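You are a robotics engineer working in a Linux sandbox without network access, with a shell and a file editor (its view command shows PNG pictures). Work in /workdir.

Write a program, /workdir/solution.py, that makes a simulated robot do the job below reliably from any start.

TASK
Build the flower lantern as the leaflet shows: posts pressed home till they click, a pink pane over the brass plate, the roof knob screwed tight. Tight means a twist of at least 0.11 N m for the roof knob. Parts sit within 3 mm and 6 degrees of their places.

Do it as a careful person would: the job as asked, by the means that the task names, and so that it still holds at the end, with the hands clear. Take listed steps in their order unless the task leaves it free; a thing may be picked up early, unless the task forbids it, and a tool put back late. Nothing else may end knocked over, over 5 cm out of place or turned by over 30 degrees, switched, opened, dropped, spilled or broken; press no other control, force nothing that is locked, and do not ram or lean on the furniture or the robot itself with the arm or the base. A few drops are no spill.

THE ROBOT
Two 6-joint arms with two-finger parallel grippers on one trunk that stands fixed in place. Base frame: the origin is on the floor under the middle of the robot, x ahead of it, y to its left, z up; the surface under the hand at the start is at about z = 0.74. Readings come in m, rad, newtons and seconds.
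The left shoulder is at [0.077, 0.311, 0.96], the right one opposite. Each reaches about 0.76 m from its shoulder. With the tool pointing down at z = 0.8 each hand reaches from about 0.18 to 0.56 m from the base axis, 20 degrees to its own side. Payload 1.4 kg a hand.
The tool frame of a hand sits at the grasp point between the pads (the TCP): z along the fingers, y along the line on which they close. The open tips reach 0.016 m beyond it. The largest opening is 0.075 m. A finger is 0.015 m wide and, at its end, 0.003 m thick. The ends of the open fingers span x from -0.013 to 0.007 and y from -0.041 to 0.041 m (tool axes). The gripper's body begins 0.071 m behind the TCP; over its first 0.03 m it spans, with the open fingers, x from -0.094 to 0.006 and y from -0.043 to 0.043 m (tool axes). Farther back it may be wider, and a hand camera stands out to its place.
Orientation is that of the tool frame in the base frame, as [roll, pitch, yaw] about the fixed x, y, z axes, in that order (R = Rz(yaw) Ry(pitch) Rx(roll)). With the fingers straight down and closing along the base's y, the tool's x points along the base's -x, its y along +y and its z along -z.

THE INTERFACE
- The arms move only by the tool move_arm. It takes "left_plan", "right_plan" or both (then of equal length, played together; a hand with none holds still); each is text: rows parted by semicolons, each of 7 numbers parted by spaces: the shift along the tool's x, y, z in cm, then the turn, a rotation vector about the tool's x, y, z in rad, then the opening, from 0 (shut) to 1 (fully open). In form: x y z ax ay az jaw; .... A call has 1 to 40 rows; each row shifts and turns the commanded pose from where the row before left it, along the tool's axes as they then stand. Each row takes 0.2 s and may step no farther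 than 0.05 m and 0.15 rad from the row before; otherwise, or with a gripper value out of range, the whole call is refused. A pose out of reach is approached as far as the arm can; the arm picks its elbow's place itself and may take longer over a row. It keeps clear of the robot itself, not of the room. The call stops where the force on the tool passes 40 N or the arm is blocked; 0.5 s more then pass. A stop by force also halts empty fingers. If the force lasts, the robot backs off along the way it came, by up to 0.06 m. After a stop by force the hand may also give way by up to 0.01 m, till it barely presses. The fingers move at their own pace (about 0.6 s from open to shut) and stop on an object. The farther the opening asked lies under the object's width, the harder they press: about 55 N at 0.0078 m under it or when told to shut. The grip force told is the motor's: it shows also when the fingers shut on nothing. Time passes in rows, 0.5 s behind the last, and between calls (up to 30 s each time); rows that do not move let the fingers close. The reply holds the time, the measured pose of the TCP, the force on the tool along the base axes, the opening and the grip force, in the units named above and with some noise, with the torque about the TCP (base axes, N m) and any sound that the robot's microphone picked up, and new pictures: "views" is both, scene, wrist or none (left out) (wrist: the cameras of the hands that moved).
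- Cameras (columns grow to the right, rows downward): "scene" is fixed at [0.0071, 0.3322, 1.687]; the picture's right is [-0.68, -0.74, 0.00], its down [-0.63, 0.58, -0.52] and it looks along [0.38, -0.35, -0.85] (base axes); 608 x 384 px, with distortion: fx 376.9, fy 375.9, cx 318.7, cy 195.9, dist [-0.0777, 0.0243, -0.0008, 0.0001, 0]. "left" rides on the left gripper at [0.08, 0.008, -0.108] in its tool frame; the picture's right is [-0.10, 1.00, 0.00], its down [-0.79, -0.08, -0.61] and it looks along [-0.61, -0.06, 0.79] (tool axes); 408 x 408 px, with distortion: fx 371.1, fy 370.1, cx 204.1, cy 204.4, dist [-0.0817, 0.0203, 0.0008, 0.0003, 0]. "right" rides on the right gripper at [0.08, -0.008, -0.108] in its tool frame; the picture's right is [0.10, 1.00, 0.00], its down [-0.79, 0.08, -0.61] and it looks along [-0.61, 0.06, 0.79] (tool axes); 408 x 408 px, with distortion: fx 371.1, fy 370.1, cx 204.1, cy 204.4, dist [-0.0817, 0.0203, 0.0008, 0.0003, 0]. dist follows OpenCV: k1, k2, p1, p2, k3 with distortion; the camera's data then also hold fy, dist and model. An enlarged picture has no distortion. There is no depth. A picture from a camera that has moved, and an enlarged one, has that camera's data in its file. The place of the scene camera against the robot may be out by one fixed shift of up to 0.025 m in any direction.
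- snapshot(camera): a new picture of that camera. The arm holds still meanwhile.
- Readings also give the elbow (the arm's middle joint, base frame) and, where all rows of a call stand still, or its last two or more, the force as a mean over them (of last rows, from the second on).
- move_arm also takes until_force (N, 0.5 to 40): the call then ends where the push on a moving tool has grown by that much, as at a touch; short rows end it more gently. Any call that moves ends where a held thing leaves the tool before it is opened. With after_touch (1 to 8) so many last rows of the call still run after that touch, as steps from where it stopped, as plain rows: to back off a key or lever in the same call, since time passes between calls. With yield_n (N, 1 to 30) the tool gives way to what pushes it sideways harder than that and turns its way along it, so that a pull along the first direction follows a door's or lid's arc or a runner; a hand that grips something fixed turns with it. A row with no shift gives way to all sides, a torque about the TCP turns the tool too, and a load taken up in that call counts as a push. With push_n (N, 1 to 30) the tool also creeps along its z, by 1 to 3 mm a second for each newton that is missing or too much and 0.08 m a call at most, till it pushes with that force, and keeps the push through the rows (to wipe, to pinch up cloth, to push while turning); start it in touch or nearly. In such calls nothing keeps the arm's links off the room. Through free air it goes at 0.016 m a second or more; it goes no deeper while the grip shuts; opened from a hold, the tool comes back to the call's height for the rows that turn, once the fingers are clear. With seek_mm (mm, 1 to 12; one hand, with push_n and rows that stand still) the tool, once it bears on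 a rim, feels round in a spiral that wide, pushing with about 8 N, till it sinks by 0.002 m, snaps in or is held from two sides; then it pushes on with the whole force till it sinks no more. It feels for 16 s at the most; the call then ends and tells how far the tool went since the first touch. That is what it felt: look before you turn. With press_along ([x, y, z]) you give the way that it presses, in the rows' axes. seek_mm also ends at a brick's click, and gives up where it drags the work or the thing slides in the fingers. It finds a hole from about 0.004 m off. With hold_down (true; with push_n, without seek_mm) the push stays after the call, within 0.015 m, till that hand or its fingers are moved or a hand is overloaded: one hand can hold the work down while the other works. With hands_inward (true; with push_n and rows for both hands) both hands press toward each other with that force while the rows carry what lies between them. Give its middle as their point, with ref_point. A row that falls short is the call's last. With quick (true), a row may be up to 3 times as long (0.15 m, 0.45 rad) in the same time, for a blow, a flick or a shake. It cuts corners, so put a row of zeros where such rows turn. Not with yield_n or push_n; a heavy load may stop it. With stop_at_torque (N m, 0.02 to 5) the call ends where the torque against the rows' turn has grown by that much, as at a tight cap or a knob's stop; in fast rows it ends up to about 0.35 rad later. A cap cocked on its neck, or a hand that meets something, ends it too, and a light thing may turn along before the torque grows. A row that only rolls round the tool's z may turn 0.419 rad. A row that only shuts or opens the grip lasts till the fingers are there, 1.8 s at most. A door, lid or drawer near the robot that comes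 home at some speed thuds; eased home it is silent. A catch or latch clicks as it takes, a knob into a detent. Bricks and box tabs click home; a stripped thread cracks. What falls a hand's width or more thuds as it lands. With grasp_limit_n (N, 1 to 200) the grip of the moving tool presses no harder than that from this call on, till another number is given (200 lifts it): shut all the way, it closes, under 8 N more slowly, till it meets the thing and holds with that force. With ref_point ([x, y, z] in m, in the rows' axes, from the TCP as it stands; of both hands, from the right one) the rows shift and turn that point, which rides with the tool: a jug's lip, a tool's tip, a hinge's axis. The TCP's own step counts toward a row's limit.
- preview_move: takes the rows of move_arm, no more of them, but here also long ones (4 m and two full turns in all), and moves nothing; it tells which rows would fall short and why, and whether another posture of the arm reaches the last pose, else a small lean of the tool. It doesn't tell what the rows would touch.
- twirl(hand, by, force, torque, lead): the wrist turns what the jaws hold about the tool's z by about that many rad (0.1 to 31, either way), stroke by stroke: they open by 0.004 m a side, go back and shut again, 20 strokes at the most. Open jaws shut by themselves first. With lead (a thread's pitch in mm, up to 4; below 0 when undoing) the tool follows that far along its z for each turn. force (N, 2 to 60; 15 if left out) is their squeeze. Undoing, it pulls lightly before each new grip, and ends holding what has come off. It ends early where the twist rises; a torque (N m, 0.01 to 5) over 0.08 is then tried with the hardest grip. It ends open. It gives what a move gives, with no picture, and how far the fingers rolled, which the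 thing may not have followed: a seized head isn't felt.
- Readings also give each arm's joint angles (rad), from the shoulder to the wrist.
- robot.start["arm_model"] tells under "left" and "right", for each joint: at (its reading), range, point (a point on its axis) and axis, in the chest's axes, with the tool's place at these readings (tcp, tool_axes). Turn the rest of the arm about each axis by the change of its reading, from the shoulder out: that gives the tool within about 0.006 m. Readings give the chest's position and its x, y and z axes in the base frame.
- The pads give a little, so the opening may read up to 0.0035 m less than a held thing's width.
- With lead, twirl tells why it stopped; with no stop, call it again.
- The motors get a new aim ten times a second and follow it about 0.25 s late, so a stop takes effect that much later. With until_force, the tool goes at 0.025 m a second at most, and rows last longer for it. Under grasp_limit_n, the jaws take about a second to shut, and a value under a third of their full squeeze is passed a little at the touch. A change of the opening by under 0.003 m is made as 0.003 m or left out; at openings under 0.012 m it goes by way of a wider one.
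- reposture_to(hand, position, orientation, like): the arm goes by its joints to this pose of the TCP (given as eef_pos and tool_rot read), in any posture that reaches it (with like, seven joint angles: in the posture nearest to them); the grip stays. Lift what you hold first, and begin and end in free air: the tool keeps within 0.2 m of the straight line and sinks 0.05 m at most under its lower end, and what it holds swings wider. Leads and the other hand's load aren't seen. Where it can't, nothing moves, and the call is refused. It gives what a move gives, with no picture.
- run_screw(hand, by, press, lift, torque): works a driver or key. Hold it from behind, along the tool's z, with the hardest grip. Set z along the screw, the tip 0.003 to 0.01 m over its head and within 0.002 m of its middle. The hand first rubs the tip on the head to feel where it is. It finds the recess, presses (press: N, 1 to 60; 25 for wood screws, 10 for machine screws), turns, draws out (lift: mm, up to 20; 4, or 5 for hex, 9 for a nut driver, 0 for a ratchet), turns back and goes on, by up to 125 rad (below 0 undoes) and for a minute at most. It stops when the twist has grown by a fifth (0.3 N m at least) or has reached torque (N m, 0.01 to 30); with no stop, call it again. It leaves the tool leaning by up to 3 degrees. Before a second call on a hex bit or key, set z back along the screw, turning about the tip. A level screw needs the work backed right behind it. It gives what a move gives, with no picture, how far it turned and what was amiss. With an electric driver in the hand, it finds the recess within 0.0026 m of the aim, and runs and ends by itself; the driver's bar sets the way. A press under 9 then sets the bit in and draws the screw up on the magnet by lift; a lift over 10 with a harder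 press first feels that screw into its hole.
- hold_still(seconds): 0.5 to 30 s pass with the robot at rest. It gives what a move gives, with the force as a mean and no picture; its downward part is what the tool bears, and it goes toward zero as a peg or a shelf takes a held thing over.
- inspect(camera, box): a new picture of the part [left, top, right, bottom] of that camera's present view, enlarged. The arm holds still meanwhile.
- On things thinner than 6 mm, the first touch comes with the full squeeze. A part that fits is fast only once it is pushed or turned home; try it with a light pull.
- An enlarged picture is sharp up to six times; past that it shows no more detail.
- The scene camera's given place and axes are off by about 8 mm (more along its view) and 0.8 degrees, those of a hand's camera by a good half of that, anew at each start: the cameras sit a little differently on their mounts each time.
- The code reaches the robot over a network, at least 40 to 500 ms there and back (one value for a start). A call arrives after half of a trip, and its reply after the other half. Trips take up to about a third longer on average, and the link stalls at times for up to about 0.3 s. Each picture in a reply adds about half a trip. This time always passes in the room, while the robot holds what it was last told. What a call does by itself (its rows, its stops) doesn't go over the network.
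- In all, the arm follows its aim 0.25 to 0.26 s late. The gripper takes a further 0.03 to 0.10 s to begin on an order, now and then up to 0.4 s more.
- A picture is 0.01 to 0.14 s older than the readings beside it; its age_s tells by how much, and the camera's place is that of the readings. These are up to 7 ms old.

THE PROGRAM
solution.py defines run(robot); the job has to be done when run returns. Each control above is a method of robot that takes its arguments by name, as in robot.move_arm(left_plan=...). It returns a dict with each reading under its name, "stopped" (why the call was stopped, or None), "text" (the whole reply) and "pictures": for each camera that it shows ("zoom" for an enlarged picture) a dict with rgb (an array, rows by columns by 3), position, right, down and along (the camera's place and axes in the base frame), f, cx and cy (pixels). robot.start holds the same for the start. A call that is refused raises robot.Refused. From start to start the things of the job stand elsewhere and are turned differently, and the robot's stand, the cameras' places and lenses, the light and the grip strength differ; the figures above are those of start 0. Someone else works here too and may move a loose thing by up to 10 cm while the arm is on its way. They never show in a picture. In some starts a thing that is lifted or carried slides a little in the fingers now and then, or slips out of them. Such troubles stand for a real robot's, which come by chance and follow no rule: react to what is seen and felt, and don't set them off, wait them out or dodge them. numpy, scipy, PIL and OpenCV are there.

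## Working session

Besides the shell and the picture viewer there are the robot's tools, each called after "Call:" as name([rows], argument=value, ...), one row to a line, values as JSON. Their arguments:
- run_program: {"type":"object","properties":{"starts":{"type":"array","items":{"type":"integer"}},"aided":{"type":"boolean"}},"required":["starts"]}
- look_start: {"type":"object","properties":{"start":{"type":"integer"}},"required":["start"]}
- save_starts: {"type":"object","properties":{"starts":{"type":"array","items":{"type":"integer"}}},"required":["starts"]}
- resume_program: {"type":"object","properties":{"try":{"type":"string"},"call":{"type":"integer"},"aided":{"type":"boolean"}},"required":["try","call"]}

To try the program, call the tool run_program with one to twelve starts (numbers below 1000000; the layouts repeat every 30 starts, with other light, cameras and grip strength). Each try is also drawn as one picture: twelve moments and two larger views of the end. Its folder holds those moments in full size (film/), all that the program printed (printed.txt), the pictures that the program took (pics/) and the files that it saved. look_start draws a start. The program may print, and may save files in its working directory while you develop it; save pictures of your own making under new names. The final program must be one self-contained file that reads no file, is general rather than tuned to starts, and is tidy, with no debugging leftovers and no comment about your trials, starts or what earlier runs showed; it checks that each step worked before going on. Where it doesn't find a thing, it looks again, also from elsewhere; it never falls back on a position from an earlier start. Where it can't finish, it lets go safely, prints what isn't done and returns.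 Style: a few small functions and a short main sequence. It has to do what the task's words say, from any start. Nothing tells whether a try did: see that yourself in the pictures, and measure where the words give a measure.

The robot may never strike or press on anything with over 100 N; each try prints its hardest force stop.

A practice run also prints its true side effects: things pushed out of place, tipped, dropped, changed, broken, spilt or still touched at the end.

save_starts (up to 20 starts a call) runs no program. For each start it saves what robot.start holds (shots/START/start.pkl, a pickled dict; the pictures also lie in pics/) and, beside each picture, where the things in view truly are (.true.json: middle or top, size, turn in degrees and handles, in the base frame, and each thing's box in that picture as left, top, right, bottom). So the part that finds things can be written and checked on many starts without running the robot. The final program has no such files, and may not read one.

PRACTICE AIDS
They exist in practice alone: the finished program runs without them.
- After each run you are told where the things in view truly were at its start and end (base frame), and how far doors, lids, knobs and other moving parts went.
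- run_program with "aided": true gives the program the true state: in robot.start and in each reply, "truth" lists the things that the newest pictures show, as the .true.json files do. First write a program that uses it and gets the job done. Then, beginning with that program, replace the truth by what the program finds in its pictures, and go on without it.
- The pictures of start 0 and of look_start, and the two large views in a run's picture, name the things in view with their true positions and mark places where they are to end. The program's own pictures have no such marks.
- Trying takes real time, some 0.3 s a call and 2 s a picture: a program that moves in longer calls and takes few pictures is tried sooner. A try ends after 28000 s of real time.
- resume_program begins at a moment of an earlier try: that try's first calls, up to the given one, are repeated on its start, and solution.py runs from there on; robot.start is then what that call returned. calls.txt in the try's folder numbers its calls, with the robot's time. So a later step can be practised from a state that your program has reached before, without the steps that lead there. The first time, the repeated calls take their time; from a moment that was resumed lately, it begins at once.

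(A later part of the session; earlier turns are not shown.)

```bash
cd /workdir; cat src/d_vision.py src/e_grid.py src/f_chain.py src/g_arm.py
```

```text
# ---------------------------------------------------------------- fitting shapes to pictures

def on_level(T, rays, height=0.0):
    """Where the rays of a camera at pose T meet a level plane."""
    rays = rays @ T[:3, :3].T
    return T[:3, 3] + rays * (T[2, 3] - height) / np.maximum(-rays[:, 2:], 0.05)


class View(Thing):
    """A picture and the pose of its camera, which rides on a hand."""

    def __init__(self, picture, local, holder=None):
        super().__init__(None, local, holder)
        self.hand = [Thing(holder.shape, inv(local), self)] if holder else []
        self.rgb = np.asarray(picture["rgb"], np.float32)
        self.light = self.rgb ** GAMMA
        self.focal = np.array([picture["f"], picture.get("fy", picture["f"])])
        self.centre = np.array([picture["cx"], picture["cy"]])
        self.dist = np.array(picture.get("dist", np.zeros(5)), float)
        self.size = np.array(self.rgb.shape[1::-1])

    def pixels(self, local):
        xy = np.clip(local[..., :2] / np.maximum(local[..., 2:], 1e-3), -1.5, 1.5)
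        x, y = xy[..., 0], xy[..., 1]
        k1, k2, p1, p2 = self.dist[:4]
        r2 = x * x + y * y
        radial = 1 + r2 * (k1 + r2 * k2)
        bent = [x * radial + 2 * p1 * x * y + p2 * (r2 + 2 * x * x), y * radial + 2 * p2 * x * y + p1 * (r2 + 2 * y * y)]
        return np.stack(bent, -1) * self.focal + self.centre

    def project(self, points):
        return self.pixels(apply(inv(self.T), points))

    def rays(self, pixels):
        """Directions of the pixels in the camera's axes."""
        plain = (np.asarray(pixels, float).reshape(-1, 1, 2) - self.centre) / self.focal
        xy = cv2.undistortPoints(plain, np.eye(3), self.dist).reshape(-1, 2)
        return np.c_[xy, np.ones(len(xy))]

    def inside(self, pixels, margin=3):
        return np.all((pixels > margin) & (pixels < self.size - 1 - margin), -1)

    def colours(self, pixels, image=None):
        grid = pixels.reshape(-1, pixels.shape[-2], 2).astype(np.float32)
        values = cv2.remap(self.rgb if image is None else image, grid, None, cv2.INTER_LINEAR,
                           borderMode=cv2.BORDER_REPLICATE)
        return values.reshape(pixels.shape[:-1] + values.shape[2:])

    def heights(self, things=()):
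        """Per pixel, the height at which it shows the hand, one of the things or the table."""
        columns, rows = np.meshgrid(*(np.arange(2, size, 4) for size in self.size))
        ground = on_level(self.T, self.rays(np.dstack([columns, rows])), -MAT_THICK)
        heights = relief(self.T[:3, 3], ground, [*self.hand, *things]).reshape(rows.shape)
        return cv2.resize(heights.astype(np.float32), tuple(self.size), interpolation=cv2.INTER_NEAREST)

    def tinted(self, weights):
        """Per pixel, from 0 to 1, how much more of a tint it has than its surroundings."""
        tint = np.log(cv2.blur(self.rgb, (3, 3)) + 15) @ weights
        level = np.clip(100 * (tint - np.percentile(tint, 70)), 0, 255).astype(np.uint8)
        return np.clip((level - 3.0 - cv2.medianBlur(level, 151)) / 9, 0, 1).astype(np.float32)

    def at(self, image, points, others):
        """The image's values at those of the points that are in sight."""
        pixels = self.project(points)
        seen = self.inside(pixels) & ~hidden(self.T[:3, 3], points, [*self.hand, *others])
        return self.colours(pixels, image)[seen]

    def visible(self, thing, others):
        """Indices of the thing's edge pieces that this camera should see."""
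        shape, T, eye = thing.shape, thing.T, self.T[:3, 3]
        points = apply(T, shape.middle)
        ahead = (points - eye) @ self.T[:3, 2] > 0.03
        index = np.flatnonzero(shape.facing(apply(inv(T), eye)) & ahead & self.inside(self.project(points)))
        for end in (-0.7, 0.7):
            ends = apply(T, shape.middle[index] + end * shape.half[index])
            index = index[~hidden(eye, ends, [*self.hand, *others])] if len(index) else index
        return index


class Edges:
    """The edges that a picture shows near the places where a thing's edge pieces are expected."""

    def __init__(self, view, thing, others, radius):
        index = view.visible(thing, others)
        shape = thing.shape
        a, b = (view.project(apply(thing.T, shape.middle[index] + s * shape.half[index])) for s in (-1, 1))
        long_enough = np.linalg.norm(b - a, axis=1) > 1.5
        self.view, self.thing, self.radius, self.index = view, thing, radius, index[long_enough]
        self.points, half = shape.middle[self.index], (b - a)[long_enough] / 2
        self.ruling = shape.kind[self.index] == RULING
        self.normal = unit(half[:, ::-1] * [-1, 1])
        self.origin = view.project(apply(thing.T, self.points))
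        self.weight = np.minimum(1, np.linalg.norm(half, axis=1) / 3)
        self.miss = np.full(len(self.index), np.inf)
        if len(self.index):
            self.search(half, radius)

    def search(self, half, radius):
        across = np.arange(-radius - 3, radius + 3.1, 0.5)
        along = np.linspace(-0.7, 0.7, 5)
        grid = (self.origin[:, None, None] + along[:, None, None] * half[:, None, None]
                + across[:, None] * self.normal[:, None, None])
        profile = self.view.colours(grid, self.view.light).mean(1)
        level = GAMMA * (gaussian_filter1d(profile.mean(2), 4, axis=1) + 25 ** GAMMA)
        step = np.linalg.norm(gaussian_filter1d(profile, 1.3, axis=1, order=1), axis=2)
        ridge = -5 * gaussian_filter1d(profile.mean(2), 2.2, axis=1, order=2)
        response = np.where(self.ruling[:, None], ridge, step)
        left, top, right = response[:, :-2], response[:, 1:-1], response[:, 2:]
        peak = (top > left) & (top >= right) & (np.abs(across[1:-1]) <= radius)
        strength = np.where(peak, top / level[:, 1:-1], 0)
        place = across[1:-1] + 0.25 * (right - left) / np.maximum(2 * top - left - right, 1e-6)
        best = np.argsort(-strength, 1)[:, :4]
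        self.places = np.take_along_axis(place, best, 1)
        self.sure = np.clip((np.take_along_axis(strength, best, 1) - 0.015) / 0.05, 0, 1)

    def equations(self, scale):
        """Rows, misses and weights of the pieces for a small motion of the thing in the board's frame."""
        view, world = self.view, apply(self.thing.T, self.points)
        local = apply(inv(view.T), world)
        offset = ((view.pixels(local) - self.origin) * self.normal).sum(1)
        misses = self.places - offset[:, None]
        votes = self.sure / (1 + (misses / scale) ** 2) ** 2
        pick = np.arange(len(votes)), votes.argmax(1)
        self.miss = np.where(self.sure[pick] > 0.1, misses[pick], np.inf)
        gain = self.normal * view.focal / local[:, 2:]
        push = np.c_[gain, -(gain * local[:, :2]).sum(1) / local[:, 2]] @ view.T[:3, :3].T
        return np.c_[push, np.cross(world, push)], misses[pick], votes[pick] * self.weight


class Fit:
    """Adjusts poses till things lie on the pictures' edges.

    `free` maps each thing or camera that may move to how far it may be off: six deviations or their covariance.
    """

    def __init__(self, free, others=()):
        self.nodes, self.others, self.edges = list(free), others, []
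        self.expected = [node.local.copy() for node in free]
        self.prior = block_diag(*(np.linalg.inv(doubt) if doubt.ndim > 1 else np.diag(doubt ** -2)
                                  for doubt in free.values()))

    def refine(self, views, things, radii, anchors=()):
        """Looks for the things' edges within each radius in turn; the anchors are in their places already."""
        others = list(dict.fromkeys([*things, *anchors, *self.others]))
        for radius in radii:
            found = [Edges(view, thing, others, min(radius, 3) if thing in anchors else radius)
                     for view in views for thing in [*things, *anchors]]
            self.edges = [edges for edges in found if len(edges.index)]
            for narrowing in np.geomspace(0.7, 0.2, 5):
                self.improve(narrowing)
        return self

    def undo(self):
        for node, local in zip(self.nodes, self.expected):
            node.local = local

    def improve(self, narrowing):
        astray = np.concatenate([step_of(inv(local) @ node.local) for node, local in zip(self.nodes, self.expected)])
        H, g = self.prior, -self.prior @ astray
        for edges in self.edges:
            scale = max(0.7, narrowing * edges.radius)
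            rows, misses, weights = edges.equations(scale)
            J = np.zeros((len(rows), len(g)))
            for i, node in enumerate(self.nodes):
                sign = (node in edges.thing.chain()) - (node in edges.view.chain())
                R, p = node.T[:3, :3], node.T[:3, 3]
                J[:, 6 * i:6 * i + 6] = sign * np.c_[rows[:, :3] @ R, (rows[:, 3:] - np.cross(p, rows[:, :3])) @ R]
            weights = weights / max(1.0, scale) ** 2
            H, g = H + J.T @ (weights[:, None] * J), g + J.T @ (weights * misses)
        self.covariance = np.linalg.inv(H)
        for node, step in zip(self.nodes, (self.covariance @ g).reshape(-1, 6)):
            node.local = node.local @ nudge(step)

    def doubt(self, node):
        i = 6 * self.nodes.index(node)
        return self.covariance[i:i + 6, i:i + 6]

    def support(self, *things):
        """How many of the things' pieces lie on an edge, and how many were looked for."""
        hits = [np.abs(edges.miss) < 1 for edges in self.edges if edges.thing in things]
        return sum(int(hit.sum()) for hit in hits), sum(len(hit) for hit in hits)

    def share(self, *things):
        hits, sought = self.support(*things)
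        return hits / (sought + 3)


def ruled_lines(view):
    """Pixels on the mat's thin pale lines, and the way that the line runs at each."""
    grey = np.log(view.rgb.mean(2) + 20)
    thin = cv2.morphologyEx(cv2.GaussianBlur(grey, (0, 0), 0.7), cv2.MORPH_TOPHAT, np.ones((7, 7)))
    ground = cv2.medianBlur(view.rgb.astype(np.uint8), 9).astype(np.float32)
    dull = (np.ptp(ground, axis=2) < 0.25 * ground.max(2)) & (ground.max(2) > 30) & (ground.max(2) < 200)
    gx, gy = (cv2.Sobel(thin, cv2.CV_32F, *order) for order in ((1, 0), (0, 1)))
    xx, yy, xy = (cv2.GaussianBlur(a, (0, 0), 2) for a in (gx * gx, gy * gy, gx * gy))
    straight = np.hypot(xx - yy, 2 * xy) > 0.6 * (xx + yy)
    rows, columns = np.nonzero((thin > 0.08) & dull & straight & (view.heights() < 0))
    across = 0.5 * np.arctan2(2 * xy, xx - yy)[rows, columns]
    return np.c_[columns, rows], np.c_[-np.sin(across), np.cos(across)]


def pose_over_grid(view):
    """The camera's pose from the mat's lines alone, up to whole squares: first from a small patch, then from all."""
    pixels, ways = ruled_lines(view)
    if len(pixels) < 400:
        return None
    T, rays = view.T, view.rays(pixels)
    points = on_level(T, rays)
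    axis = np.abs(on_level(T, view.rays(pixels + ways)) - points)[:, :2].argmin(1)
    pick, distance = (np.arange(len(axis)), axis), np.linalg.norm(points - np.median(points, 0), axis=1)
    waves = np.exp(2j * np.pi * (points[pick] - GRID_START[axis]) / GRID - (distance / 0.05) ** 2)
    T = moved(T, [*(-np.angle(waves[axis == i].sum()) / (2 * np.pi) * GRID for i in (0, 1)), 0])
    for radius in np.geomspace(0.04, 0.4, 16):
        points = on_level(T, rays)
        reach, miss = points - T[:3, 3], wrap(GRID_START[axis] - points[pick], GRID)
        normal = np.eye(3)[axis] - np.outer(reach[pick] / reach[:, 2], EZ)
        J = np.c_[normal, np.cross(reach, normal)]
        weight = np.exp(-(distance / radius) ** 2) / (1 + (miss / 0.003) ** 2) ** 2 / 0.005 ** 2
        step = np.linalg.solve(J.T @ (weight[:, None] * J) + np.diag(spread([30, 30, 8], 2) ** -2), J.T @ (weight * miss))
        T = pose(T[:3, 3] + step[:3], turn(step[3:]) @ T[:3, :3])
    return T


def edge_field(view, blur=1.5, things=()):
    """Per pixel, how surely an edge passes, as a vector at twice its normal's angle, and from what height up it counts.

    The mat's lines and the edges of the things are left out.
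    """
    image = cv2.GaussianBlur(np.log(cv2.morphologyEx(view.rgb, cv2.MORPH_OPEN, np.ones((4, 4))) + 25), (0, 0), 0.8)
    gx, gy = (cv2.Sobel(image, cv2.CV_32F, *order, scale=1 / 8) for order in ((1, 0), (0, 1)))
    xx, yy, xy = (cv2.GaussianBlur(a.sum(2), (0, 0), blur) for a in (gx * gx, gy * gy, gx * gy))
    heights = cv2.dilate(view.heights(things), np.ones((7, 7)))
    for thing in things:
        shape, index = thing.shape, view.visible(thing, things)
        index = index[shape.kind[index] != RULING]
        ends = [view.project(apply(thing.T, shape.middle[index] + s * shape.half[index])) for s in (-1, 1)]
        cv2.polylines(heights, list(np.stack(ends, 1).round().astype(np.int32)), False, 1.0, 5)
    return np.dstack([(xx - yy) / (xx + yy + 0.002), 2 * xy / (xx + yy + 0.002), heights])


def edge_scores(view, field, shape, poses, most):
    """For the shape at each of the poses: its pieces' summed agreement with the field, and their number."""
    index = np.random.default_rng(0).permutation(np.flatnonzero(shape.kind != RULING))[:most]
    R, p = np.split((inv(view.T) @ poses)[:, :3].astype(np.float32), [3], axis=2)
    place, piece = np.nonzero(shape.facing(-(R * p).sum(1), index))
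    middles, ends = ((R @ points[index].T.astype(np.float32) + p)[place, :, piece]
                     for points in (shape.middle, shape.middle + shape.half))
    pixels = view.pixels(middles)
    way = unit(view.pixels(ends) - pixels)
    values = field[tuple(np.clip(pixels.round().astype(int), 0, view.size - 1).T[::-1])]
    counted = view.inside(pixels) & (middles @ view.T[2, :3] + view.T[2, 3] > values[:, 2] - 3 * MM)
    agreeing = values[:, 0] * (way[:, 1] ** 2 - way[:, 0] ** 2) - 2 * values[:, 1] * way[:, 0] * way[:, 1]
    return np.array([np.bincount(place, weights, len(poses)) for weights in (counted * agreeing, counted)])


# ---------------------------------------------------------------- the arms

JOINTS, OPEN = [0, 1, 3, 4, 5, 6], 0.075


def hand_pose(position, yaw, tilt):
    """Fingers down, then tilted forward about the closing line, then turned about the vertical."""
    return pose(position, turn(yaw * EZ) @ turn(-tilt * EY) @ np.diag([-1.0, 1, -1]))


class Chain:
    """The joints of one arm, in the robot's frame."""

    def __init__(self, start, side):
        model = start["arm_model"][side]
        chest = pose(start["chest position"], Rotation.from_matrix(np.transpose(start["chest axes"])).as_matrix())
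        self.zero, self.range = np.array(model["at"])[JOINTS], np.array(model["range"])[JOINTS]
        self.points = apply(chest, np.array(model["point"])[JOINTS])
        self.axes = unit(np.array(model["axis"])[JOINTS] @ chest[:3, :3].T)
        self.tool = chest @ pose(model["tcp"], Rotation.from_matrix(np.transpose(model["tool_axes"])).as_matrix())
        self.usable = self.range + [0.05, -0.05]
        self.usable[2, 0] = 0.77  # stretched farther, the arm swings long after its readings have come to rest

    def forward(self, angles):
        """The tool's pose, and a point on each joint's axis with that axis."""
        R, shift, points, axes = np.eye(3), np.zeros(3), np.empty((6, 3)), np.empty((6, 3))
        for i, angle in enumerate(angles - self.zero):
            points[i], axes[i] = R @ self.points[i] + shift, R @ self.axes[i]
            R = R @ turn(self.axes[i] * angle)
            shift = points[i] - R @ self.points[i]
        return pose(shift, R) @ self.tool, points, axes

    def solve(self, goal, errors=0):
        """Joint angles, well inside their ranges, for a pose of the tool, and how far they fall short of it."""
        toward = goal[:2, 3] - 0.17 * goal[:2, 2] - 0.04 * goal[:2, 0] - self.points[0, :2]
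        angles = np.array([np.arctan2(toward[1], toward[0]) * self.axes[0, 2], 0.6, 1.4, 0.8, 1.57, 0])
        low, high = self.usable[:, 0] - np.minimum(errors, 0), self.usable[:, 1] - np.maximum(errors, 0)
        for _ in range(25):
            T, points, axes = self.forward(angles + errors)
            miss = np.r_[goal[:3, 3] - T[:3, 3], 0.2 * cv2.Rodrigues(goal[:3, :3] @ T[:3, :3].T)[0].ravel()]
            if np.linalg.norm(miss) < 0.3 * MM:
                break
            J = np.c_[np.cross(axes, T[:3, 3] - points), 0.2 * axes].T
            step = J.T @ np.linalg.solve(J @ J.T + 2e-5 * np.eye(6), miss)
            before, angles = angles, np.clip(angles + step * min(1, 0.7 / np.abs(step).max()), low, high)
            if np.abs(angles - before).max() < 2e-4:
                break
        return angles, np.linalg.norm(miss)


class Calibration:
    """A Kalman filter for where the tool truly is on the board, given the motors' readings.

    Its state: the joints' zero errors (6), their play (6), the sag of three joints under the arm's weight (3),
    an offset of the tool (6) and an offset of the board (6).
    """
    PLAY = np.array([0.12, 0.08, 0.08, 0.15, 0.25, 0.25]) * DEG

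    def __init__(self, chain, board):
        self.chain, self.board, self.state = chain, board, np.zeros(27)
        self.P = np.diag(np.r_[np.array([0.6, 0.8, 0.8, 2, 2, 3.5]) * DEG, self.PLAY, [1 * DEG] * 3,
                               spread(1.5, 0.5), spread([150, 250, 10], [0.2, 0.2, 3])] ** 2)

    def errors(self, angles, state):
        """How far the joints truly stand from their readings."""
        T, points, axes = self.chain.forward(angles)
        weights = np.array([points[1] + points[2], points[2] + points[3], points[4] + T[:3, 3]]) / 2
        load = [np.cross(weights[i:] - points[i + 1], -EZ).sum(0) @ axes[i + 1] for i in range(3)]
        return state[:6] + state[6:12] + np.r_[0, 1.3 * state[12:15] * load, 0, 0]

    def predict(self, angles, reading, state=None):
        state = self.state if state is None else state
        true, read = (self.chain.forward(a)[0] for a in (angles + self.errors(angles, state), angles))
        return nudge(state[21:]) @ self.board @ true @ inv(read) @ reading @ nudge(state[15:21])

    @property
    def robot_on_board(self):
        return nudge(self.state[21:]) @ self.board

    def slopes(self, angles, reading):
        back = inv(self.predict(angles, reading))
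        return np.array([step_of(back @ self.predict(angles, reading, self.state + 1e-5 * one))
                         for one in np.eye(27)]).T / 1e-5

    def covariance(self, angles, reading):
        H = self.slopes(angles, reading)
        return H @ self.P @ H.T + np.diag(spread(0.15, 0.04) ** 2)

    def adopt_board(self, other):
        self.state[21:] = other.state[21:]
        self.P[21:, 21:] = other.P[21:, 21:] + np.diag(spread(2, 0.2) ** 2)

    def travelled(self, change):
        kept = np.ones(27)
        kept[6:12] = np.exp(-np.abs(change) / (1.0 * DEG) - 0.05)
        self.state, self.P = self.state * kept, self.P * np.outer(kept, kept)
        self.P[6:12, 6:12] += np.diag(self.PLAY ** 2 * (1 - kept[6:12] ** 2))

    def learn(self, angles, reading, seen, doubt):
        """Takes over a pose of the tool, with its covariance, that was fitted with this filter's as the prior."""
        before = self.state
        for _ in range(2):
            H = self.slopes(angles, reading)
            gain = self.P @ H.T @ np.linalg.inv(H @ self.P @ H.T + np.diag(spread(0.15, 0.04) ** 2))
            miss = step_of(inv(self.predict(angles, reading)) @ seen)
            self.state = before + gain @ (miss + H @ (self.state - before))
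        kept = np.eye(27) - gain @ H
        self.P = kept @ self.P @ kept.T + gain @ (doubt + np.diag(spread(0.15, 0.04) ** 2)) @ gain.T


def camera_pose(picture):
    axes = np.c_[picture["right"], picture["down"], picture["along"]]
    return pose(picture["position"], Rotation.from_matrix(axes).as_matrix())


class Arm(Thing):
    """One arm. As a thing it is the hand, at its best known pose on the board."""

    def __init__(self, robot, side):
        super().__init__(None, np.eye(4), name=side)
        self.robot, self.side, self.sign = robot, side, 1 if side == "left" else -1
        self.joints = Chain(robot.start, side)
        self.calibration = Calibration(self.joints, upright(-0.47, 0, -0.748))
        self.angles, self.jaw, self.held = np.array(robot.start[side + "_joint angles"])[JOINTS], OPEN, None
        self.home, self.located, self.barred = hand_pose([0.25, self.sign * 0.42, 0.99], 0, 0), False, []
        self.read(robot.start)
        self.mount = inv(self.reading) @ camera_pose(robot.start["pictures"][side])

    def read(self, reply):
        side, angles = self.side, np.array(reply[self.side + "_joint angles"])[JOINTS]
        self.calibration.travelled(angles - self.angles)
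        self.reply, self.angles = reply, angles
        self.reading = pose(reply[side + "_eef_pos"], Rotation.from_euler("xyz", reply[side + "_tool_rot"]).as_matrix())
        self.force, self.opening = np.array(reply[side + "_wrist_force"]), reply[side + "_opening"]
        self.shape = hand_shape(self.opening)
        self.local = self.calibration.predict(self.angles, self.reading)
        self.errors = self.calibration.errors(self.angles, self.calibration.state)

    def posture(self, T):
        """The joints' readings for a pose of the hand on the board, and how far the arm falls short of it."""
        return self.joints.solve(inv(self.calibration.robot_on_board) @ T, self.errors)

    @property
    def shoulder(self):
        return apply(self.calibration.robot_on_board, self.joints.points[0])

    def reading_for(self, T):
        """What the motors have to read for the hand to be truly at that pose."""
        reading = self.reading @ inv(self.local) @ T
        return reading @ inv(self.calibration.predict(self.posture(T)[0], reading)) @ T

    def rows(self, start, end, stride=0.03, swing=0.11):
        shift, rotation = end[:3, 3] - start[:3, 3], turn_vector(inv(start) @ end)
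        n = int(np.ceil(max(np.linalg.norm(shift) / stride, np.linalg.norm(rotation) / swing, 1e-3)))
        return [np.r_[100 * shift / n @ start[:3, :3] @ turn(rotation * i / n), rotation / n, self.jaw / OPEN]
                for i in range(n)]

    def still(self, count=1):
        return [np.r_[np.zeros(6), self.jaw / OPEN]] * count

    def send(self, rows, **options):
        """Plays the rows; returns why they were stopped, if they were."""
        for first in range(0, len(rows), 40):
            plan = "; ".join(" ".join(f"{value:.5f}" for value in row) for row in rows[first:first + 40])
            self.read(self.robot.move_arm(**{self.side + "_plan": plan}, **options))
            if self.held and any(sound in str(self.reply.get("heard")) for sound in ("snap", "click")):
                self.held.clicked = True
            if self.held and self.jaw == 0 and self.dropped():
                raise Trouble(f"the {self.held.name} slipped out of the fingers", self.forget())
            if self.reply["stopped"]:
                break
        return self.reply["stopped"]

    def dropped(self):
        return "left the tool" in (self.reply["stopped"] or "") or self.opening < 0.6 * self.held.width

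    def forget(self):
        """Leaves the held part where it is, and returns it."""
        part, self.held = self.held, None
        part.hand_to(None)
        return part

    def go_by_readings(self, *readings, stride=0.03, **options):
        legs = zip((self.reading, *readings), readings)
        return self.send([row for leg in legs for row in self.rows(*leg, stride)] + self.still(), **options)

    def go(self, *goals, **options):
        stopped = self.go_by_readings(*map(self.reading_for, goals), **options)
        if "out of reach" in self.reply["text"] and math.dist(self.T[:3, 3], goals[-1][:3, 3]) > 15 * MM:
            self.barred.append(goals[-1])
            raise Trouble(f"the {self.side} arm fell short")
        return stopped

    def steer(self, goal, points=np.zeros((1, 3)), within=0.4 * MM):
        """Small corrections till the hand is at the goal, as judged at points that ride with it, or meets something."""
        for slack in np.linspace(1, 2, 9):
            off = apply(self.T, points) - apply(goal, points)
            miss = step_of(inv(self.T) @ goal)
            there = (np.abs(off) < slack * within * np.array([1, 1, 2.5])).all() and np.linalg.norm(miss[3:]) < slack * DEG
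            bearing_down = self.force[2] > 12 and off[:, 2].mean() > 0
            if there or bearing_down or self.go_by_readings(self.reading @ nudge(0.7 * miss)):
                return

    def grip(self, opening, **options):
        self.jaw = min(opening, OPEN)
        return self.send(self.still(), **options)

    def picture(self):
        return self.robot.snapshot(camera=self.side)["pictures"][self.side]

    def view(self):
        return View(self.picture(), self.mount, self)

    def close_views(self, view, points, half=68):
        """Enlarged pictures round those of the points that the view shows."""
        pixels = view.project(points)
        middles = np.clip(pixels[view.inside(pixels, 0)], half, view.size - half).astype(int)
        boxes = [[int(edge) for edge in (*(middle - half), *(middle + half))] for middle in middles]
        return [View(self.robot.inspect(camera=self.side, box=box)["pictures"]["zoom"], self.mount, self) for box in boxes]

    def doubt(self):
        return self.calibration.covariance(self.angles, self.reading)

    def learn(self, fit):
        self.calibration.learn(self.angles, self.reading, self.local, fit.doubt(self))

    def fit_mount(self, picture):
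        """Finds how the camera sits on the hand from the outline of the open fingers; tells whether it did."""
        dimmed, fingers, tried = {**picture, "rgb": np.clip(picture["rgb"], 25, 80)}, Thing(finger_outline(), np.eye(4)), []
        for ahead in (0, -8, 8, -16, 16, -24, 24):
            view = View(dimmed, self.mount @ pose(ahead * MM * EZ))
            fit = Fit({view: spread(4, 0.4)}).refine([view], [fingers], (32, 12, 4, 2))
            tried.append((fit.share(fingers), view.local))
        share, mount = max(tried, key=lambda entry: entry[0])
        self.mount = mount if share > 0.7 else self.mount
        return share > 0.7
```

```bash
cd /workdir; cat src/h_parts.py src/i_world.py src/k_plan.py
```

```text
# ---------------------------------------------------------------- the parts

# Tints, as weights of the logarithms of red, green and blue.
BROWN, WHITE, PINK, BRASS = np.array([[1, -1.5, 0.5], [0, 0, 0.4], [1, -1, 0], [0, 1, -1]])
TILTS = (10, 0, 20, 30, -10, 40, -20, 50, -30, 60, 70)


def hold(tilt, height, x=0, y=0, yaw=0, reach=7):
    """The hand's pose on a part, with the fingertips reaching beyond a point of it (mm and degrees)."""
    return hand_pose(np.array([x, y, height]) * MM, yaw * DEG, tilt * DEG) @ pose((reach - 16) * MM * EZ)


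def holds(places, tilts=TILTS):
    """Holds at each tilt and place: how low on the part the fingertips come, then x, y and yaw."""
    return [hold(tilt, lowest + 7 * (np.cos(tilt * DEG) + abs(np.sin(tilt * DEG))), *place)
            for tilt in tilts for lowest, *place in places]


def tipping_holds(height):
    """Holds with which a part can be laid down or stood up."""
    return [hold(tilt, height, reach=reach) for reach in (8, 4)
            for tilt in (-40, 50, -50, 40, -130, 140, -140, 130, -80, 100, -170)]


class Part(Thing):
    """A part of the kit. It looks the same after each of `turns` equal turns about its upright.

    Its body is `width` wide between the fingers and `height` high; its `foot` points go into its seat first (mm).
    `tips` maps the angles at which it can rest tipped over to how much better it must fit them than upright.
    """

    def __init__(self, name, shape, turns, width, height, holds, tipping=(), tips=(), foot=((0, 0, 0),), local=None,
                 tint=None):
        super().__init__(shape, local, name=name)
        self.turns, self.width, self.centre, self.foot = turns, width * MM, height / 2 * MM * EZ, np.array(foot) * MM
        self.holds, self.tipping, self.tips, self.tint = holds, list(tipping), dict(tips), tint
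        self.clicked = self.fitted = self.found_again = False
        self.origin = self.seat = Seat(local)

    def turned(self, T):
        return [T @ upright(0, 0, 0, 2 * np.pi * k / self.turns) for k in range(self.turns)]

    def nearest_turn(self, T, like=None):
        """Of the poses that look like T, the one that is turned most like the part, or like another pose."""
        yaw = yaw_of(inv(T) @ (self.T if like is None else like))
        return T @ upright(0, 0, 0, yaw if self.turns > 4 else yaw - wrap(yaw, 2 * np.pi / self.turns))

    def tipped(self, degrees):
        """Its pose when it is tipped over by that much, resting on a level with its middle over the origin."""
        T = pose(R=turn(degrees * DEG * EY))
        return moved(T, -np.r_[apply(T, self.centre)[:2], apply(T, self.shape.middle)[:, 2].min()])

    def doubt(self, shift, lean, twist):
        """The covariance of its pose if it may have shifted along the board's axes, leant and turned (mm, degrees)."""
        idle = self.turns > 4 and abs(self.T[2, 2]) > 0.8
        J = block_diag(*[self.T[:3, :3].T] * 2) * spread(shift, [lean, lean, 0.01 if idle else twist])
        return J @ J.T

    def nearby(self):
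        """Guesses for its pose, if it may have shifted or leant a little."""
        shifts, doubt = np.r_[[[0, 0]], 3.5 * ROUND[::6], 8 * ROUND[::4]] * MM, self.doubt([3, 3, 0.5], 1.5, 3)
        return ([(moved(self.local, [x, y, 0]), doubt, 12, 4 * np.hypot(x, y)) for x, y in shifts]
                + [(self.local @ pose(R=turn(lean * DEG * EX)), doubt, 6, 0.02) for lean in (-2.5, 2.5)])

    def hand_to(self, holder):
        self.local, self.holder = inv(holder.T) @ self.T if holder else self.T, holder


class Seat(Thing):
    """A part's place, on another part or on the board, into which it goes down by `depth` (mm).

    The hand should come to it turned by `swing` from the way that its arm points, and reach `play` (mm) beyond it.
    """

    def __init__(self, local, holder=None, depth=0, swing=0, play=0):
        super().__init__(None, local, holder)
        self.depth, self.swing, self.play = depth * MM, swing, play * MM


def kit():
    posts = [Part("post", post_shape(), 4, 20, 110, holds([[56], [42], [72]]), tipping_holds(64), {90: 0.05},
                  local=upright(0.06, 0.15 + 0.06 * k)) for k in range(4)]
    panes = [Part("pane", pane_shape(), 2, 3, 98, holds([[70, -8], [58, -18], [78], [82, 10]]),
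                  foot=[[38, 0, 0], [-38, 0, 0]], local=upright(0.043, -0.15 - 0.06 * k)) for k in range(4)]
    base = Part("base", base_shape(), 1, 56, 24, holds([[25.5, 0, 0, yaw] for yaw in (0, 30, -30, 60, -60)]), local=np.eye(4))
    cup = Part("cup", cup_shape(), 24, 44, 20, holds([[8]]), tipping_holds(10), {90: 0.15, 180: 0.25})
    candle = Part("candle", candle_shape(), 24, 36, 44, holds([[21]]), tipping_holds(30), {90: 0.05}, tint=WHITE)
    frame = Part("frame", frame_shape(), 4, 29, 11, holds([[2, 0, 46.4], [2, 0, -46.4]]), foot=[[45, 45, 0], [45, -45, 0]])
    roof = Part("roof", roof_shape(), 4, 28, 62, holds([[44, 0, 0, yaw] for yaw in (0, 30, -30)]))
    knob = Part("knob", knob_shape(), 24, 28, 28, holds([[10]]), tipping_holds(18), {64: 0.15, 90: 0.15, 180: 0.06},
                tint=BROWN)
    return posts, panes, [base, cup, candle, frame, roof, knob]


def on_mat(points):
    return (np.abs(np.asarray(points)[..., :2] - MAT_MIDDLE) < MAT_HALF).all(-1)


# ---------------------------------------------------------------- knowing where things are

class World:
    """What is known of the board, the parts and the arms."""

    def __init__(self, robot):
        self.board, self.room = Thing(board_shape(), np.eye(4), name="board"), Thing(room_shape(), np.eye(4))
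        self.stand = Thing(stand_shape(), np.eye(4))
        self.arms = [Arm(robot, "left"), Arm(robot, "right")]
        self.posts, self.panes, self.loose = kit()
        self.base, self.cup, self.candle, self.frame, self.roof, self.knob = self.loose

    def things(self, *but):
        parts = [part for part in self.loose + self.posts + self.panes if all(node.local is not None for node in part.chain())]
        return [thing for thing in [self.board, *parts] if thing not in but]

    def with_load(self, *holders):
        """The parts among the holders, and those that ride on them."""
        return [thing for thing in self.things() if any(node in holders for node in thing.chain())]

    def place_over_grid(self, arm, view, doubt):
        """Places the hand by the mat's lines; of the whole squares that may be, it takes those that suit the picture."""
        expected, over_grid = arm.local, pose_over_grid(view)
        if over_grid is None:
            return False
        first = over_grid @ inv(arm.mount)
        shifts = np.array([[i, j, 0] for i in range(-7, 8) for j in range(-18, 19)]) * GRID
        astray = step_of(inv(expected) @ first) + np.c_[shifts @ expected[:3, :3], np.zeros_like(shifts)]
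        strain = (astray @ np.linalg.inv(doubt + np.diag(spread(2, 0.5) ** 2)) * astray).sum(1)
        shifts, arm.local = shifts[strain < min(strain.min() + 16, 50)], first
        lead, marks = 50 if len(shifts) > 30 else 25, self.things()
        if len(shifts) > 5:
            field, slides = edge_field(view), np.array([pose(-shift) for shift in shifts])
            agreeing, counted = sum(edge_scores(view, field, mark.shape, slides @ mark.T, 1500) for mark in marks)
            shifts = shifts[np.argsort(0.3 * counted - agreeing)[:5]]
        tried = []
        for shift in shifts:
            arm.local = moved(first, shift)
            hits, sought = Fit({arm: spread(8, 2)}, self.things()).refine([view], marks, (4, 2.5)).support(*marks)
            tried.append((hits - 0.4 * sought, arm.local))
        tried.sort(key=lambda entry: -entry[0])
        rivals = [score + lead for score, T in tried if np.linalg.norm(T[:3, 3] - tried[0][1][:3, 3]) > 0.01]
        found = bool(tried) and tried[0][0] > max([20] + rivals)
        arm.local = tried[0][1] if found else expected
        return found

    def look(self, arm, parts=None, close=None, radius=12, view=None):
        """Takes a picture, and enlarged ones of the foot of `close`, and fits the hand and the given parts to them.

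        `parts` maps each to how far it may be off. The fit's `anchored` tells whether the board was seen.
        """
        view, parts, doubt = view or arm.view(), parts or {}, arm.doubt()
        sought, fit = self.with_load(*parts), Fit({arm: doubt} | parts, self.things())
        fit.anchored = (np.diag(doubt) < spread(3, 0.9) ** 2).all() or self.place_over_grid(arm, view, doubt)
        if fit.anchored:
            fit.refine([view], [self.board], (8, 4, 2))
            fit.anchored = fit.support(self.board)[0] >= 12 and fit.share(self.board) > 0.4
        if not fit.anchored:
            fit.undo()
        anchors = [self.board] * int(fit.anchored)
        if parts:
            fit.refine([view], sought, np.geomspace(radius, 2.5, 3), anchors)
        closer = arm.close_views(view, apply(close.T, close.foot)) if close else []
        if closer:
            fit.refine([view, *closer], [*sought, *anchors], (5, 3))
        if fit.anchored or self.base in parts and fit.share(self.base) > 0.4:
            arm.learn(fit)
        fit.views = [view, *closer]
        return fit

    def stands_out(self, tints, part):
        """A bonus, from -0.15 to 0.15, for as much of the part as shows its tint in the views."""
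        middle, disc = apply(part.T, part.centre), part.width / 2 * np.r_[0.45 * ROUND, 0.8 * ROUND]
        values = [view.at(tint, middle + disc @ view.T[:3, :2].T, self.things(part)) for view, tint in tints.items()]
        return 0.3 * (np.concatenate([[0.5], *values]).mean() - 0.5)

    def settle(self, views, part, guesses):
        """Fits the part from each guess (pose, doubt, search radius, handicap); keeps the best and returns its score."""
        tried, tints = [], {view: view.tinted(part.tint) for view in views if part.tint is not None}
        for part.local, doubt, radius, handicap in guesses:
            fit = Fit({part: doubt}, self.things()).refine(views, self.with_load(part), np.geomspace(radius, 2.5, 3))
            tried.append((fit.share(*self.with_load(part)) + self.stands_out(tints, part) - handicap, part.local))
        score, part.local = max(tried, key=lambda entry: entry[0])
        return score

    def lacks(self, view, part):
        """Whether the view should show the part well, and does not."""
        fit = Fit({part: part.doubt(0.5, 0.5, 0.5)}, self.things()).refine([view], [part], (4, 2.5))
        fit.undo()
        return fit.support(part)[1] >= 40 and fit.share(part) < 0.4

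    def find_board(self):
        """Each hand looks over the middle of the table till it knows where it is on the board."""
        knowing = None
        for arm in self.arms:
            arm.go_by_readings(arm.home)
        for across, yaw in ((0.1, 0), (0.04, -12), (0.2, 0), (0.06, 15)):
            for arm in self.arms:
                if arm.located:
                    continue
                arm.go_by_readings(hand_pose([0.28, arm.sign * across, 0.96], arm.sign * yaw * DEG, -5 * DEG))
                picture = arm.picture()
                if knowing:
                    arm.calibration.adopt_board(knowing.calibration)
                    arm.read(arm.reply)
                arm.located = arm.fit_mount(picture) and self.look(arm, view=View(picture, arm.mount, arm)).anchored
                knowing = arm if arm.located else knowing
                arm.go_by_readings(arm.home)
        if not all(arm.located for arm in self.arms):
            raise Trouble("the work board was not found")


# ---------------------------------------------------------------- planning

GAP = 16 * MM


def between(a, b, share):
    return pose(a[:3, 3] + share * (b[:3, 3] - a[:3, 3]), a[:3, :3] @ turn(share * turn_vector(inv(a) @ b)))


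def span(a, b):
    """How far the hand's parts move, roughly, between two poses."""
    return math.dist(a[:3, 3], b[:3, 3]) + 0.12 * math.acos(max(-1, min(1, (np.vdot(a[:3, :3], b[:3, :3]) - 1) / 2)))


def heading(T):
    return np.arctan2(-T[0, 1], T[1, 1])


def bearing(arm, T):
    toward = T[:2, 3] - arm.shoulder[:2]
    return np.arctan2(toward[1], toward[0])


def swing_of(arm, T):
    """How far the hand is turned from the way that its arm points."""
    return wrap(heading(T) - bearing(arm, T), 2 * np.pi)


def room(world, T, opening, but=(), load=None):
    """The room round the hand at pose T, and round the points of its load (given in the hand's frame)."""
    points, radii = HAND_BALLS[:, :3] + np.outer(HAND_BALLS[:, 4], EY * opening / 2), HAND_BALLS[:, 3]
    if load is not None:
        points, radii = np.r_[points, load], np.r_[radii, np.zeros(len(load))]
    return clearance(apply(T, points), radii, [world.room, *world.things(*but)])


def within_reach(world, arm, T, slack=0.3 * MM):
    """Whether the arm gets its hand to that pose with its forearm clear of things."""
    if np.linalg.norm(T[:3, 3] - arm.shoulder) > 0.8 or any(span(T, bar) < 0.03 - 6 * slack for bar in arm.barred):
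        return False
    angles, short = arm.posture(T)
    reading, joints, _ = arm.joints.forward(angles)
    forearm = apply(arm.calibration.robot_on_board, np.linspace(joints[2], joints[3], 8))
    return (short < slack and reading[0, 3] > 0.205
            and clearance(apply(reading, HAND_BALLS[:, :3]), HAND_BALLS[:, 3], [world.stand]) > -slack
            and clearance(forearm, np.full(8, 0.05), world.things(arm.held)) > 0)


def approach(world, arm, T, opening, part, part_pose):
    """The pose from which the hand goes in to T, or to which it draws back, with nothing between its fingers; or None."""
    taken = world.with_load(part)
    ghosts = [Thing(thing.shape, part_pose @ inv(part.T) @ thing.T) for thing in taken]
    points = HAND_BALLS[:, :3] + np.outer(HAND_BALLS[:, 4], EY * part.width / 4)
    for way in (-T[:3, 2], unit(EZ - T[:3, 2]), EZ):
        for length in np.arange(0, 0.111, 0.01):
            back = moved(T, length * way)
            if room(world, back, opening, taken) < min(1.2 * MM + 0.08 * length, 5 * MM):
                break
            if (length >= 0.03 and clearance(apply(back, points), HAND_BALLS[:, 3], ghosts) > 9 * MM
                    and room(world, back, 0, taken) > 3 * MM):
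                if within_reach(world, arm, back):
                    return back
                break
    return None


def stance(world, arm, part, seat, grasp):
    """Of the part's turns on the seat, the handiest in which the arm can hold it there and lift it out; or None."""
    options = [T for T in part.turned(seat.T) if (T @ grasp)[2, 2] < -0.3 and abs((T @ grasp)[2, 1]) < 0.35]
    shifts = [(seat.depth + 8 * MM) * EZ, 0 * EZ, *(seat.play * way for way in (EX, -EX, EY, -EY) if seat.play)]
    for T in sorted(options, key=lambda T: abs(swing_of(arm, T @ grasp) - seat.swing)):
        hand = T @ grasp
        if (abs(swing_of(arm, hand)) < 2.5
                and all(room(world, hand, part.width + gap, world.with_load(part)) > 1.2 * MM for gap in (GAP, 0))
                and all(within_reach(world, arm, moved(hand, shift)) for shift in shifts)
                and approach(world, arm, hand, part.width + GAP, part, T) is not None):
            return T
    return None


def vacant(world, place, half, but=()):
    """Whether a square of the mat is free of things."""
    ticks = np.linspace(-half, half, 2 + int(half / 0.005))
    points = np.array([[place[0] + x, place[1] + y, z * MM] for x in ticks for y in ticks for z in (2, 9)])
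    return clearance(points, np.zeros(len(points)), world.things(*but)) > 0


def free_places(world, part, near, apart):
    """Places on the mat with room for a hand round the part, the nearest to a point first."""
    half, found = np.abs(part.shape.middle[:, :2]).max(), []
    grid = [np.array([x, y]) for x in np.arange(-0.165, 0.07, 0.02) for y in np.arange(-0.34, 0.35, 0.01)]
    for place in sorted(grid, key=lambda place: np.linalg.norm(place - near[:2])):
        if (on_mat(place + half * SQUARE).all() and all(math.dist(place, other) > apart for other in found)
                and vacant(world, place, max(half + 0.01, 0.047), [part])):
            found.append(place)
    return found


def rests(world, part):
    """Seats on which the part can be put down between the arms, to be taken anew or to be righted step by step."""
    places = free_places(world, part, apply(world.arms[0].calibration.robot_on_board, [0.34, 0, 0]), 0.05)
    places = sorted(places, key=lambda place: math.dist(place, world.base.T[:2, 3]) < 0.18)[:16]
    poses = [upright(*place) for place in places if part not in world.panes]
    if part.tipping and lean_of(part.T) > 45 * DEG:
        poses += [upright(*place, 0, yaw * np.pi / 4) @ part.tipped(90) for place in places[:12] for yaw in range(8)]
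    if part.tipping and lean_of(part.T) > 135 * DEG:
        poses += [upright(*place) @ part.tipped(180) for place in places]
    return [Seat(T, play=8) for T in poses]


def free_arms(world, y):
    return sorted((arm for arm in world.arms if not arm.held), key=lambda arm: abs(arm.shoulder[1] - y))


def next_move(world, part, seat, rise, last_holds):
    """The arm, its hold, the seat and the part's pose there for the first of the fewest moves to the seat."""
    start, stops = Seat(part.T, depth=rise / MM), rests(world, part)
    middle = (part.T[1, 3] + seat.T[1, 3]) / 2
    arms = [part.holder] if part.holder in world.arms else free_arms(world, middle)
    grasps = last_holds + [grasp for grasp in part.holds + part.tipping if not any(grasp is g for g in last_holds)]

    @cache
    def held_at(place, arm, index):
        return stance(world, arm, part, place, grasps[index])

    @cache
    def move(source, target):
        for index in range(len(last_holds if target is seat else grasps)):
            for arm in arms:
                known, other = (target, source) if target is seat else (source, target)
                if held_at(known, arm, index) is not None and held_at(other, arm, index) is not None:
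                    shift = inv(start.T) @ held_at(source, arm, index)
                    return arm, shift @ grasps[index], target, held_at(target, arm, index) @ inv(shift)
        return None

    if part.holder in arms:
        for target in [seat, *stops]:
            goal = stance(world, part.holder, part, target, inv(part.local))
            if goal is not None:
                return part.holder, inv(part.local), target, goal
    elif move(start, seat):
        return move(start, seat)
    first_moves, queue = {}, [] if part.holder in arms else [start]
    for source in queue:
        for stop in stops:
            if stop not in first_moves and move(source, stop):
                first_moves[stop] = first_moves.get(source) or move(source, stop)
                queue.append(stop)
                if move(stop, seat):
                    return first_moves[stop]
    raise NoWay(f"no arm can bring the {part.name} to its place", part)


def choose_site(world):
    """A place for the base that both arms reach, and at which the right hand can turn the knob from straight above."""
    x, shoulder = MAT_MIDDLE[0] - MAT_HALF[0] + 0.07, world.arms[1].shoulder
    first = shoulder[1] + np.sqrt(max(0.35 ** 2 - (x - shoulder[0]) ** 2, 0.1 ** 2))
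    places = [(x, y) for y in np.arange(first, min(first - MM, shoulder[1] + 0.14), -0.01)]
    movable = [world.base, world.cup, world.candle, world.knob]
    free = [place for half in (0.11, 0.095, 0.08) for place in places if vacant(world, place, half, movable)]
    return Seat(upright(*(free + places)[0]))


def route(world, arm, goal):
    """Poses that take the hand and its load to the goal, round everything known."""
    start, opening = arm.T, max(arm.jaw, arm.opening)
    but = world.with_load(arm)
    load = np.concatenate([apply(inv(start) @ thing.T, thing.shape.middle) for thing in but]) if but else None
    ends = [(end, room(world, end, opening, but, load)) for end in (start, goal)]

    def exits(end):
        inward = unit((arm.shoulder - end[:3, 3]) * [1, 1, 0])
        sideways = [0 * EX, 0.05 * inward, 0.11 * inward, -0.08 * EX, -0.16 * EX, 0.07 * EY, -0.07 * EY]
        return [moved(end, up * EZ + shift) for up in (0, 0.03, 0.06, 0.1, 0.14, 0.18, 0.22) for shift in sideways]

    leaving, arriving, middle = exits(start), exits(goal), (start[1, 3] + goal[1, 3]) / 2
    hubs = [hand_pose([arm.shoulder[0] + ahead, middle, z], np.arctan2(middle - arm.shoulder[1], ahead), 0.2)
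            for ahead, z in ((0.28, 0.2), (0.28, 0.26))]
    paths = sorted(([start, a, *hub, b, goal] for a in leaving for b in arriving for hub in ([], hubs[:1], hubs[1:])),
                   key=lambda path: sum(map(span, path, path[1:])))

    def free(a, b, margin):
        poses = [between(a, b, share) for share in np.linspace(0, 1, int(span(a, b) / 0.015) + 2)[:0:-1]]
        needed = (min(margin, *(least - MM + 14 * margin * span(T, end) for end, least in ends)) for T in poses)
        return (all(room(world, T, opening, but, load) > need for T, need in zip(poses, needed))
                and all(span(T, start) < 0.03 or within_reach(world, arm, T, 5 * MM) for T in poses[::2]))

    for margin in (14 * MM, 8 * MM, 4 * MM):
        tested = {}
        for path in paths:
            legs = list(zip(path, path[1:]))
            for a, b in [legs[0], legs[-1], *legs[1:-1]]:
                if (id(a), id(b)) not in tested:
                    tested[id(a), id(b)] = free(a, b, margin)
                if not tested[id(a), id(b)]:
                    break
            else:
                return [b for a, b in legs if span(a, b) > 0.1 * MM]
    raise NoWay(f"the {arm.side} arm found no free way")
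```

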